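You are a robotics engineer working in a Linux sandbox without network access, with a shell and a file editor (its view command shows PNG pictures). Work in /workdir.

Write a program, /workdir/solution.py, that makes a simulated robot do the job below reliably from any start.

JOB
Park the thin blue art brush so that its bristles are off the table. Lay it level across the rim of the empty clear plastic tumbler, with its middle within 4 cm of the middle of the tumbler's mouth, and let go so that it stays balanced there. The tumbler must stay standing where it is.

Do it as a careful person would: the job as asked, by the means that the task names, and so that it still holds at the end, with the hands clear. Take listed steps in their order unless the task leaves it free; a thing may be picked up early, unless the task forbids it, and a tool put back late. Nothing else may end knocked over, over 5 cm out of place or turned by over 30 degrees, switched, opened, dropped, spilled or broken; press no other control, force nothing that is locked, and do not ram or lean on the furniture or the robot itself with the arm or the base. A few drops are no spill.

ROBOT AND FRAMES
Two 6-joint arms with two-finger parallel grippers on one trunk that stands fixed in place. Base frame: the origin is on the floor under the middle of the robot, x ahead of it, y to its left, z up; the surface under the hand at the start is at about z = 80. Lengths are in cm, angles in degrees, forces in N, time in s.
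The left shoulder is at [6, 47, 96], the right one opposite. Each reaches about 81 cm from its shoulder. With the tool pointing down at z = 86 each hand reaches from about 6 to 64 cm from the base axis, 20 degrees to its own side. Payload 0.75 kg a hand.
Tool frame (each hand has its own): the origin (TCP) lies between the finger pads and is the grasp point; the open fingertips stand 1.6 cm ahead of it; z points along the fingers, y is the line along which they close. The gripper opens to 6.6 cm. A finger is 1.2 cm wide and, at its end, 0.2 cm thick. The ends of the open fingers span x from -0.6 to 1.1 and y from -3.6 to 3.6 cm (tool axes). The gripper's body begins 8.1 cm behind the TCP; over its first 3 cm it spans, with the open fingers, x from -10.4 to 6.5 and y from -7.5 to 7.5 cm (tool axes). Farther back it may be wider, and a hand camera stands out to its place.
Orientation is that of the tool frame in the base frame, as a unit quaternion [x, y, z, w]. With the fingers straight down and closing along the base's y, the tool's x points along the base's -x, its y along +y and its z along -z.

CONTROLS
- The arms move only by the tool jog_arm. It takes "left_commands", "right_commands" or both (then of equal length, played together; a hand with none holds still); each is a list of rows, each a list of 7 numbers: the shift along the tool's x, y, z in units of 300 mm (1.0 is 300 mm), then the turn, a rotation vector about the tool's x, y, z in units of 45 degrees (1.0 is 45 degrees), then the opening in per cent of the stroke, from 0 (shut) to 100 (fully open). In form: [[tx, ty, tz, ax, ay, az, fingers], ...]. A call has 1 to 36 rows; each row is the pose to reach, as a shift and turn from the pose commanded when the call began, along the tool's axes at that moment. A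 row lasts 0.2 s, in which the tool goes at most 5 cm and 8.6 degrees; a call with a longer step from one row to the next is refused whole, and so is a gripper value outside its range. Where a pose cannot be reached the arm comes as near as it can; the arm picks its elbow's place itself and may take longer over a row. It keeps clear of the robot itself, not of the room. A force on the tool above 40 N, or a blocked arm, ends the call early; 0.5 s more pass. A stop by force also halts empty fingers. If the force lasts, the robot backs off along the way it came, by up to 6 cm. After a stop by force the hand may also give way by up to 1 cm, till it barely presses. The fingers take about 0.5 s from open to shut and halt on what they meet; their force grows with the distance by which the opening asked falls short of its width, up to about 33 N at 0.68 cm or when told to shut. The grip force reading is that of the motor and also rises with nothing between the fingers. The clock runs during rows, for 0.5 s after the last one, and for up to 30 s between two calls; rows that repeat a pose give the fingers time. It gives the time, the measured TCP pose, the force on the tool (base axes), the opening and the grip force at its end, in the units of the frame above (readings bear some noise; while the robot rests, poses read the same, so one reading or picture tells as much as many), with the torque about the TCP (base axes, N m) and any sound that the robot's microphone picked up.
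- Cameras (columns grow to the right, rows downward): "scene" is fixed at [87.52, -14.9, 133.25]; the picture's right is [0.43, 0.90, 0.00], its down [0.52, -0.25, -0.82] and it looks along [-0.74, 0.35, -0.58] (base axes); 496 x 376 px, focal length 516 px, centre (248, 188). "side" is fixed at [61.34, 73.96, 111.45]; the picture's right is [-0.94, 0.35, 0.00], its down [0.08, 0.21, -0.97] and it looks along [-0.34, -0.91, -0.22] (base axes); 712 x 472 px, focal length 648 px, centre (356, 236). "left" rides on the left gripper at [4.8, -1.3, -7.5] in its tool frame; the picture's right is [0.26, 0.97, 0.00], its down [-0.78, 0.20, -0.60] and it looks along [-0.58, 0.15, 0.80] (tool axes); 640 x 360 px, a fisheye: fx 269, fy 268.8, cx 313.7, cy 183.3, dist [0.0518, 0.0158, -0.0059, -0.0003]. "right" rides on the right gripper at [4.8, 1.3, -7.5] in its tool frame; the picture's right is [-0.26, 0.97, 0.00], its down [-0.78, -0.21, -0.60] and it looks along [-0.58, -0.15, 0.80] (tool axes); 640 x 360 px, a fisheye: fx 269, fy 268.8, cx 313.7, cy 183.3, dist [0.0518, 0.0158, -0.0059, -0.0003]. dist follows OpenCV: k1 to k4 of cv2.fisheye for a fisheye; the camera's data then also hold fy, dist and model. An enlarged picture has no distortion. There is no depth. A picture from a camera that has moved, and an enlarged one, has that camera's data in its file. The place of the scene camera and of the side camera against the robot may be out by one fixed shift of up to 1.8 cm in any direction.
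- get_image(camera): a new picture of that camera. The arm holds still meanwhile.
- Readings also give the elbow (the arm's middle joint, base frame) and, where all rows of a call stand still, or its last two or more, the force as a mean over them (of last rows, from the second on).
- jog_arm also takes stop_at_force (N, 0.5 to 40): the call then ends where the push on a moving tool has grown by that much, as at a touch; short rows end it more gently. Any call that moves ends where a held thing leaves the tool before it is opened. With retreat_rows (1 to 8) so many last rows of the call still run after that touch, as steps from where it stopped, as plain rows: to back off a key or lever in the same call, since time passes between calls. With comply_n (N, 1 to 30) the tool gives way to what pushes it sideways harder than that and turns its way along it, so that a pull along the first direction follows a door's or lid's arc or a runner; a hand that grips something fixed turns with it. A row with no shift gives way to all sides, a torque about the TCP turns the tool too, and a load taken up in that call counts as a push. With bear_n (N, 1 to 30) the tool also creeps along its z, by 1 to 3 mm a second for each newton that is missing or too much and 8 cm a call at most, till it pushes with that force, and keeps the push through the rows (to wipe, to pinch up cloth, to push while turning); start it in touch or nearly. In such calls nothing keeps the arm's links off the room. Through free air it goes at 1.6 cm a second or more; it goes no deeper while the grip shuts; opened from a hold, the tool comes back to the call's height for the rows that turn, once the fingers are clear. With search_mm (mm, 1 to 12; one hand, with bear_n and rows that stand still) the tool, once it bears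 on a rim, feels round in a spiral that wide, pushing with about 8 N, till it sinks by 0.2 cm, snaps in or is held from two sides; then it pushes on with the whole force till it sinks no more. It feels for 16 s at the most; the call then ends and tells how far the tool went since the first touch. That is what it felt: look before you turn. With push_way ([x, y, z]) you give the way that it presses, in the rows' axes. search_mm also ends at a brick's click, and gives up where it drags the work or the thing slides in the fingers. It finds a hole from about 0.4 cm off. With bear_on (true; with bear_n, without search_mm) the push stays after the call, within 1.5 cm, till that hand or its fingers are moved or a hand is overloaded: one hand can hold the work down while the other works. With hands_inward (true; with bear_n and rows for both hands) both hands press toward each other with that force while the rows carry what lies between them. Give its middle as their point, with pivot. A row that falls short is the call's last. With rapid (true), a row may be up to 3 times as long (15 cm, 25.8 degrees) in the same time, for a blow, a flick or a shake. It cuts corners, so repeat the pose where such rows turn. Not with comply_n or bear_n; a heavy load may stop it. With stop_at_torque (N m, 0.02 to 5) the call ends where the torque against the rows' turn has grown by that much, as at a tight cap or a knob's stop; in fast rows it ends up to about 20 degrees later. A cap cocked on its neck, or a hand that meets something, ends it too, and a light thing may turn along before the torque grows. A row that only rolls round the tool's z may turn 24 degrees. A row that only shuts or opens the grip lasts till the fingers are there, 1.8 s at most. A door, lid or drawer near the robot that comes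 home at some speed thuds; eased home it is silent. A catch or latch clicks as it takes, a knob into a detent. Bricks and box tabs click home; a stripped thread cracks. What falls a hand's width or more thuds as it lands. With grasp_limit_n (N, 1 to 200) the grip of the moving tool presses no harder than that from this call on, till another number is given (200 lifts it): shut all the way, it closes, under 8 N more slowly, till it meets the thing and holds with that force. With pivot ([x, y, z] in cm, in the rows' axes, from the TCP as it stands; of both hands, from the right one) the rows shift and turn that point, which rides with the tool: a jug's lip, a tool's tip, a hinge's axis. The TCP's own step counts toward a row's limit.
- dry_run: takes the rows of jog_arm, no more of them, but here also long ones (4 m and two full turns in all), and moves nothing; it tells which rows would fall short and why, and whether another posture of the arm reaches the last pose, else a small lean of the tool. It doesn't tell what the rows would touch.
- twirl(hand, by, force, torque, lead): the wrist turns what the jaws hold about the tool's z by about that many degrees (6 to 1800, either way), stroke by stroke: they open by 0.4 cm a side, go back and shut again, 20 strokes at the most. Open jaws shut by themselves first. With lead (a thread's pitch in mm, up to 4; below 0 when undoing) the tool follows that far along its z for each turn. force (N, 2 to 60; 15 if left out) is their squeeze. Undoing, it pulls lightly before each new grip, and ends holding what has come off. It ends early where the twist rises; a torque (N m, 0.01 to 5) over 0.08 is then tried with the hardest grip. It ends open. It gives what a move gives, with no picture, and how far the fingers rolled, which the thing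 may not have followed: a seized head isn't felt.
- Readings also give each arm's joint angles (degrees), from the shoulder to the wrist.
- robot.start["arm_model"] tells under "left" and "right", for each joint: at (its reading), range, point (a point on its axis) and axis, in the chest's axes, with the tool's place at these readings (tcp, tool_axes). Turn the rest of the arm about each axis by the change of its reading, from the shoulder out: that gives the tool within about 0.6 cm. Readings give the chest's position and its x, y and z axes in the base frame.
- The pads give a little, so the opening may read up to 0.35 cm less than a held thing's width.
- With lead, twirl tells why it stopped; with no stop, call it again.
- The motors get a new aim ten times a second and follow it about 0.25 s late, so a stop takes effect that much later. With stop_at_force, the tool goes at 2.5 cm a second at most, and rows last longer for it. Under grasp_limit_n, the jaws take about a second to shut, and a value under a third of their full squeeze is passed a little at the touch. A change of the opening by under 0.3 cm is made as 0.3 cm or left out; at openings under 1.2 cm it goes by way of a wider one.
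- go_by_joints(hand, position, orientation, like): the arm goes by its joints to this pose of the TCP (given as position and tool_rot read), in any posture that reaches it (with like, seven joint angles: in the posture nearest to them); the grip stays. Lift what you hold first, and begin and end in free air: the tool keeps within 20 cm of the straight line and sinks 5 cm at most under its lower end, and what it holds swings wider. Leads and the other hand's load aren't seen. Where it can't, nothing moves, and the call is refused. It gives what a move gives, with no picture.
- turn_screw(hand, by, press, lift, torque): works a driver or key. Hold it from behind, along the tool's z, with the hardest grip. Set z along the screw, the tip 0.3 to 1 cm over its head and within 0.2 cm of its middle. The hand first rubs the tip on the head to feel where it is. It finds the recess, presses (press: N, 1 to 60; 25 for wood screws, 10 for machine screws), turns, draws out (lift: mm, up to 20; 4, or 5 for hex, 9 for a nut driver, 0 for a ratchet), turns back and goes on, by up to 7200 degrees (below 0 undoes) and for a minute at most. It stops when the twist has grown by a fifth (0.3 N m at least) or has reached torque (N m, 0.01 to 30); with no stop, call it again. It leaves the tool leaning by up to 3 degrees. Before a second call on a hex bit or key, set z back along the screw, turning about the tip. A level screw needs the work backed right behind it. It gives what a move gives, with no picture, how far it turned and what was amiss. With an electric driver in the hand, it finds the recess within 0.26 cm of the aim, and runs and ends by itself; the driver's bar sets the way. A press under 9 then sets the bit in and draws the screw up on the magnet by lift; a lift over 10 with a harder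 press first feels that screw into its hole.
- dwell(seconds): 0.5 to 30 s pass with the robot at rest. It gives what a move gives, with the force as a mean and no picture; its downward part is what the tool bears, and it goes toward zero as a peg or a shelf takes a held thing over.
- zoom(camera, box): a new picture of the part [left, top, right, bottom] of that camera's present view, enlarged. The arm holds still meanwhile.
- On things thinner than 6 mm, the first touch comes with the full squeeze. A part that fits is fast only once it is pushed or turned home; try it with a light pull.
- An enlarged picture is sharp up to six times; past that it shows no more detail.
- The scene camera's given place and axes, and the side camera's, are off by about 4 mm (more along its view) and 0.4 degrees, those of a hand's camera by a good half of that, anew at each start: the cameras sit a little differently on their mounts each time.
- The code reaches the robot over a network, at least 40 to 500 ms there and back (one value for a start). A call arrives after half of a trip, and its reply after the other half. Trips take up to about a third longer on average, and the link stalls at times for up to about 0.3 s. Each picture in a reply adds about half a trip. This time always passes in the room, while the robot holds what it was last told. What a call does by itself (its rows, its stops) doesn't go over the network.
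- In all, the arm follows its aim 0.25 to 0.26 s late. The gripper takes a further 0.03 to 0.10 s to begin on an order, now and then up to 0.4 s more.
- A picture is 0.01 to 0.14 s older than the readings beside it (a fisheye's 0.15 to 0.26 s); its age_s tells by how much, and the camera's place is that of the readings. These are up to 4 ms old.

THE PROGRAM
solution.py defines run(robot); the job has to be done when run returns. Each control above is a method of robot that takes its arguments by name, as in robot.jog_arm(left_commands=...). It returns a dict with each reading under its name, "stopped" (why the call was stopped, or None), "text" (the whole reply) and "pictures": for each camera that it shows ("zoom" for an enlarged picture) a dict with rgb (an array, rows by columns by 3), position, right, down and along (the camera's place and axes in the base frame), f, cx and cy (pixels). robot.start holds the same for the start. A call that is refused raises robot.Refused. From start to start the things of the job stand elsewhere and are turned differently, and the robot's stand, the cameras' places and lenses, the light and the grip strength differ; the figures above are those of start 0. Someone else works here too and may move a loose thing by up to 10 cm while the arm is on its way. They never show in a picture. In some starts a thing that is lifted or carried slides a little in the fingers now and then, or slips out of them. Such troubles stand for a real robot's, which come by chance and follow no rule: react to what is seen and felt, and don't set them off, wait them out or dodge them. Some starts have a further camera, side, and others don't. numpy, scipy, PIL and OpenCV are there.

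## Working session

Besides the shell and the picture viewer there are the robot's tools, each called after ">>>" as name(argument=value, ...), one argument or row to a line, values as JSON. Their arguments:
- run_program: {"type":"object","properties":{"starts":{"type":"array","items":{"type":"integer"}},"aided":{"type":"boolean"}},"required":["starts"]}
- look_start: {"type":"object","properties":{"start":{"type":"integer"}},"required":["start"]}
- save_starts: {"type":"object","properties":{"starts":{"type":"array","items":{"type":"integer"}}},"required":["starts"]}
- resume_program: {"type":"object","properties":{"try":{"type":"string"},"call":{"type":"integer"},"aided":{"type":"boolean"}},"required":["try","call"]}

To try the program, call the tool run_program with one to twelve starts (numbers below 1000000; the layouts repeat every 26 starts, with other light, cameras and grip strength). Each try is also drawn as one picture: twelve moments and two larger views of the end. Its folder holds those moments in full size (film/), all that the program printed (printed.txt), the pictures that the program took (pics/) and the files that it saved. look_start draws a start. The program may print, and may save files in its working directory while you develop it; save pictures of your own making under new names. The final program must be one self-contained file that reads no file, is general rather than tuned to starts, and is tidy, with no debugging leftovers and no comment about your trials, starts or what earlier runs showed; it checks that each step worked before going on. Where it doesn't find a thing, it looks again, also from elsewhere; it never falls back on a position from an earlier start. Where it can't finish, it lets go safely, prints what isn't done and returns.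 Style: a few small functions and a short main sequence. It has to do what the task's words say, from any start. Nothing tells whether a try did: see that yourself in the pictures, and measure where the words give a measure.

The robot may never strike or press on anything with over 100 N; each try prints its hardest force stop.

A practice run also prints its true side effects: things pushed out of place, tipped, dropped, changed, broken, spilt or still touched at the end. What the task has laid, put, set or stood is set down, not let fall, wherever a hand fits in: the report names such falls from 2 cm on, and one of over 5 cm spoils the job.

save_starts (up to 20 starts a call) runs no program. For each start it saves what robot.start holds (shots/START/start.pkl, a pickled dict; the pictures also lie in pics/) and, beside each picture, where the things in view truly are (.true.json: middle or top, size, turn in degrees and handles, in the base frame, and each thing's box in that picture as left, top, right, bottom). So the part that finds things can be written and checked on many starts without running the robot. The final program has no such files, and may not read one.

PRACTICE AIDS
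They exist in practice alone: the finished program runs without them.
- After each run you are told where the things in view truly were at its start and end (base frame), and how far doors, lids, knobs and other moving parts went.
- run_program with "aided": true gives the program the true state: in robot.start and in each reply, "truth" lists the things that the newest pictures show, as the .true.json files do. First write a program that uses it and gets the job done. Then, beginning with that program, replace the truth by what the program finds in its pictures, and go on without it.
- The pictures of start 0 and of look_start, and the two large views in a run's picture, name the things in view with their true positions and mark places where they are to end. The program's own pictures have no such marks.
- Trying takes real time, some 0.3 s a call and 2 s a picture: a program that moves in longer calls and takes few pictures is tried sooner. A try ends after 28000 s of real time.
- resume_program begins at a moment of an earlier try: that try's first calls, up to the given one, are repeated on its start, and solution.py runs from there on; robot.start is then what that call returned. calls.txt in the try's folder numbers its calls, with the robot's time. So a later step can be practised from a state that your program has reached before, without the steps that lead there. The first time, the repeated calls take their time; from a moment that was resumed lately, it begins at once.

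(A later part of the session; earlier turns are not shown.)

View /tmp/pair0.png

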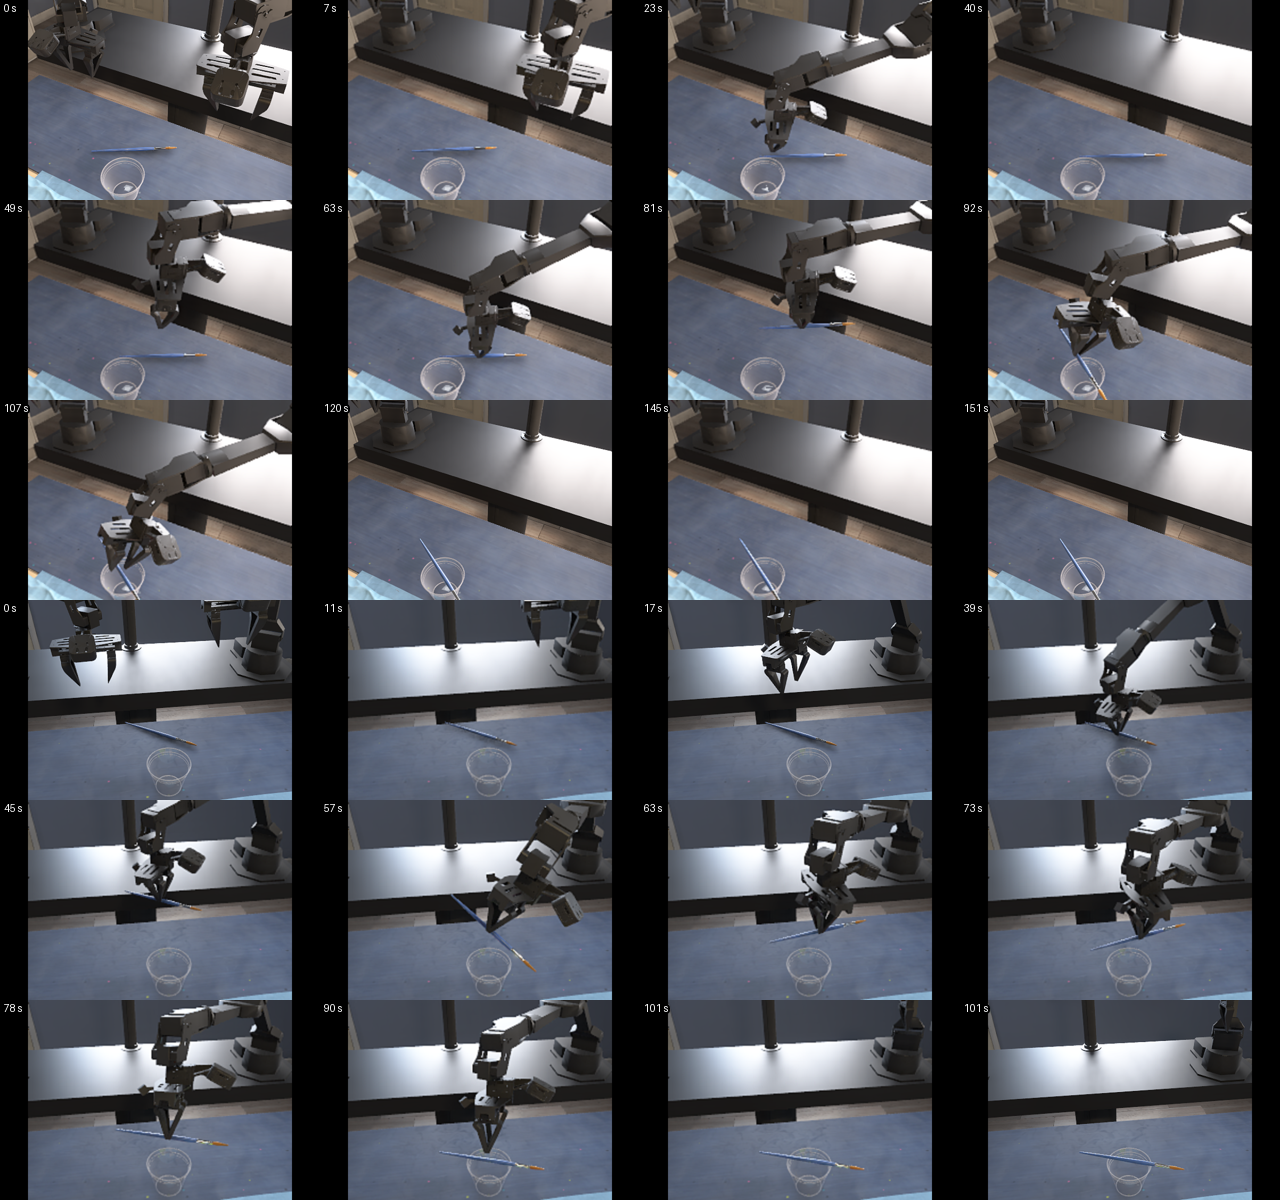

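View /tmp/pair1.png

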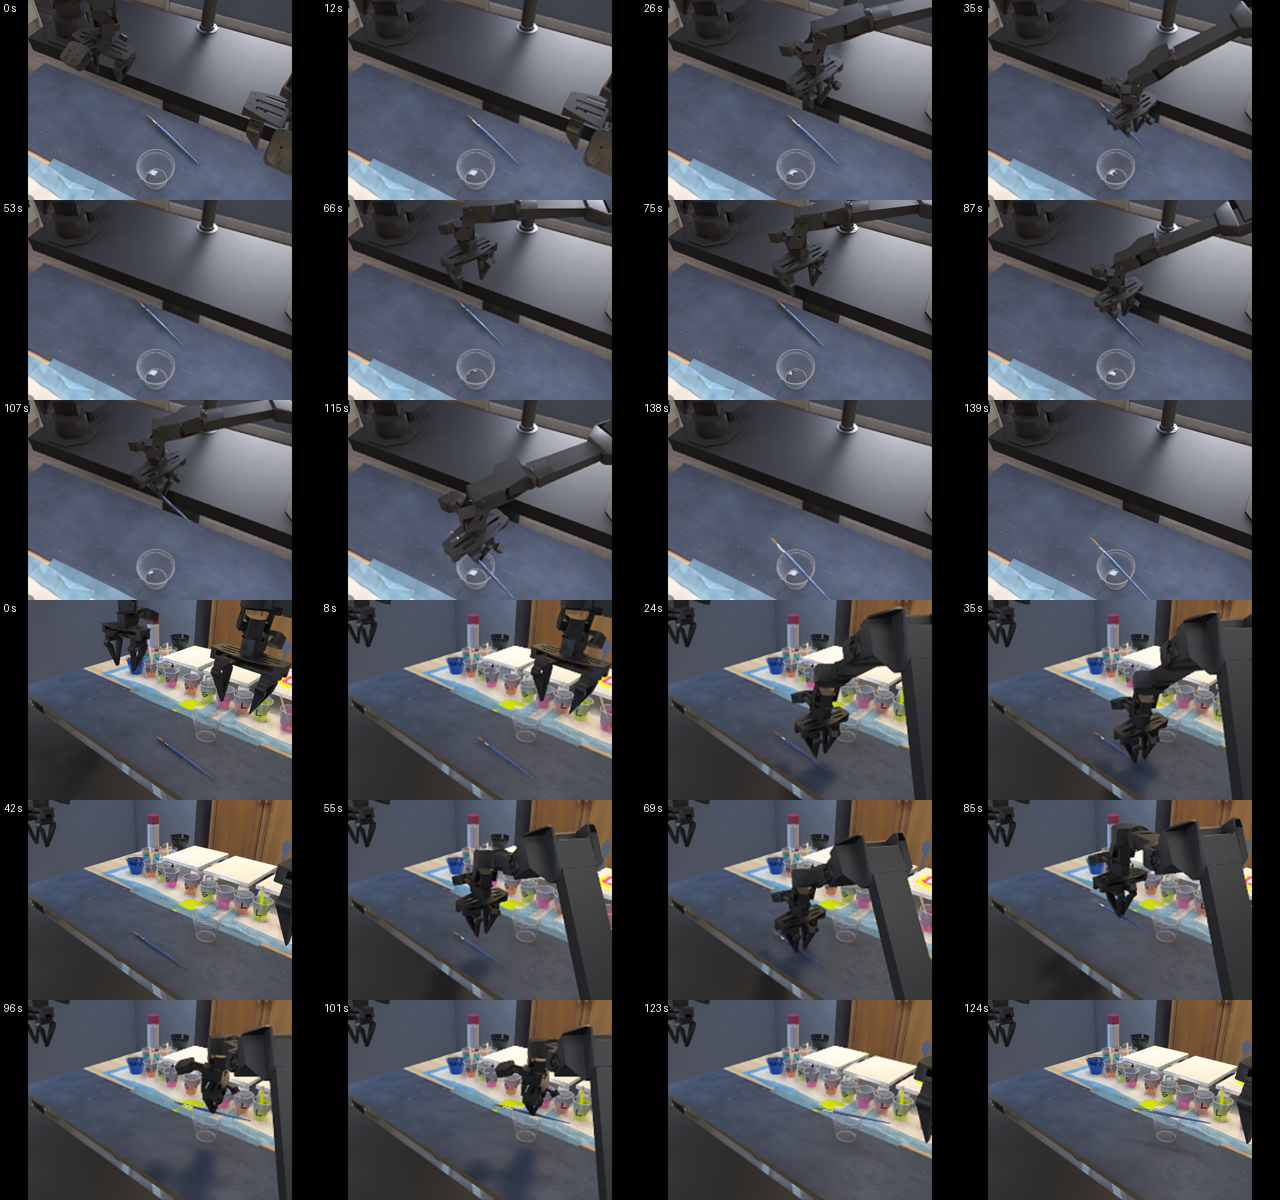

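View /tmp/pair2.png

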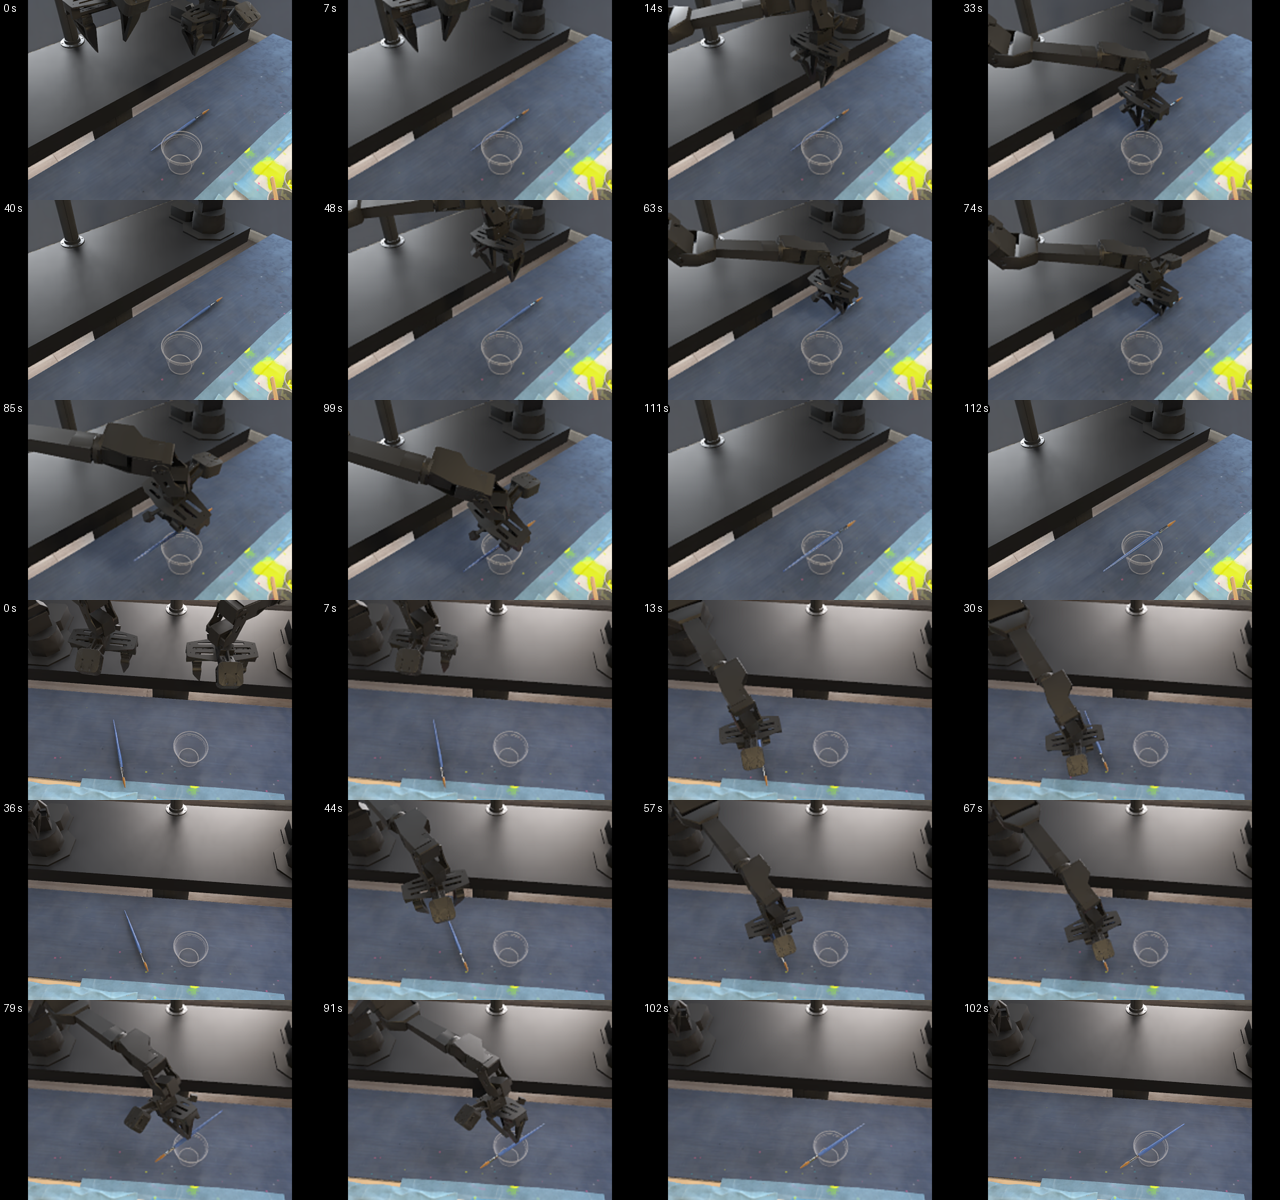

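View /tmp/pair3.png

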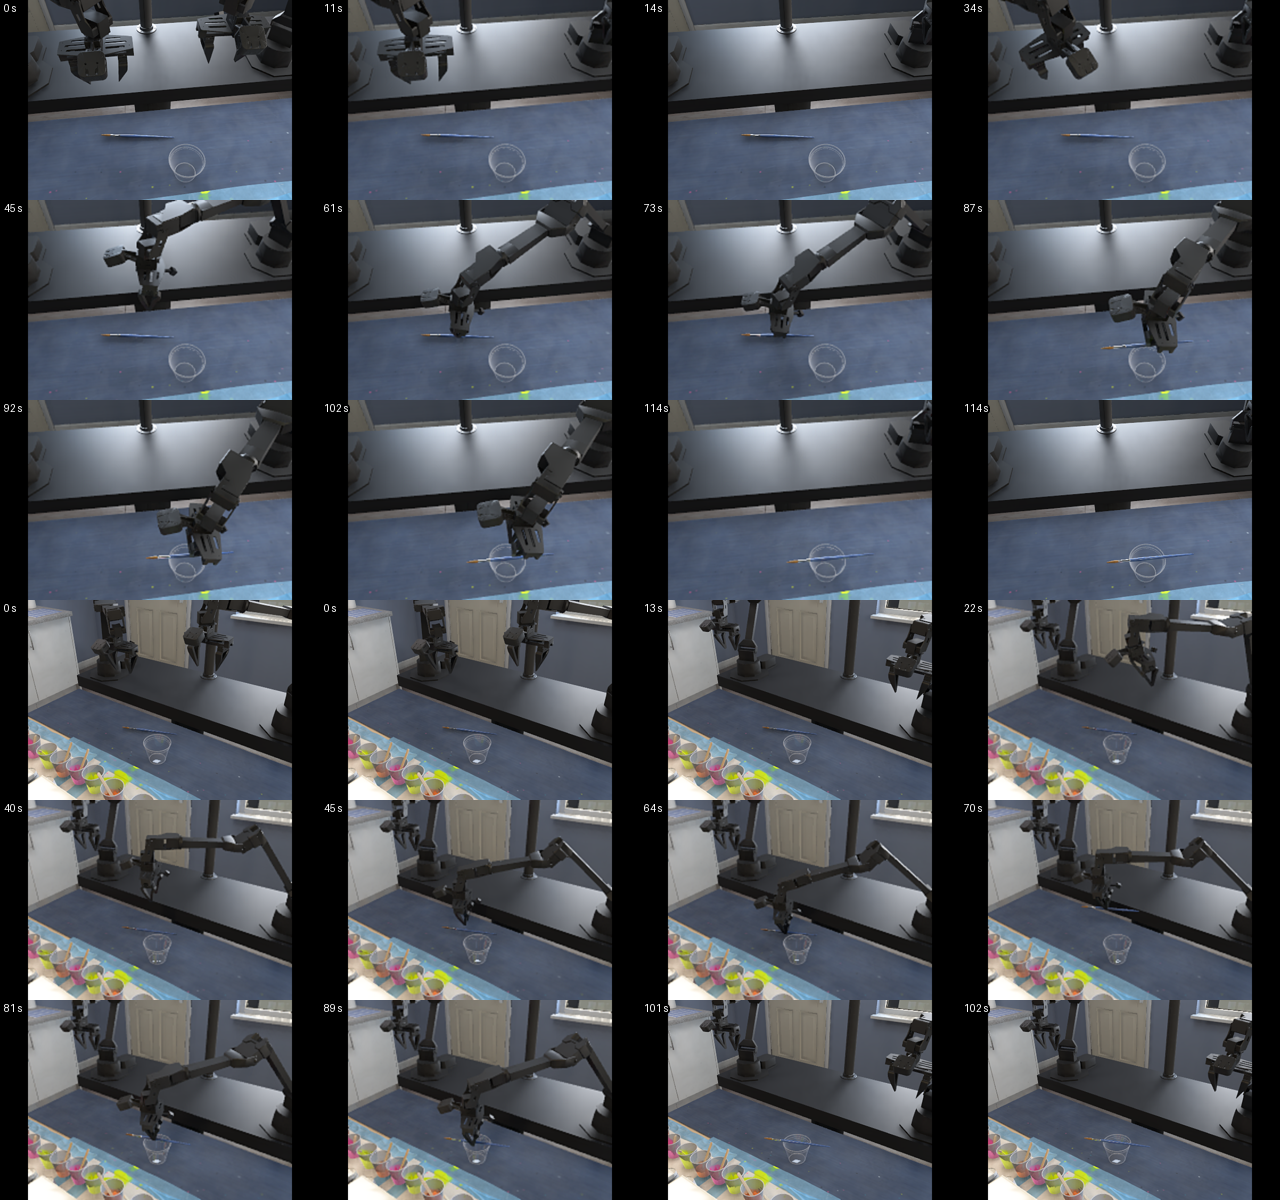

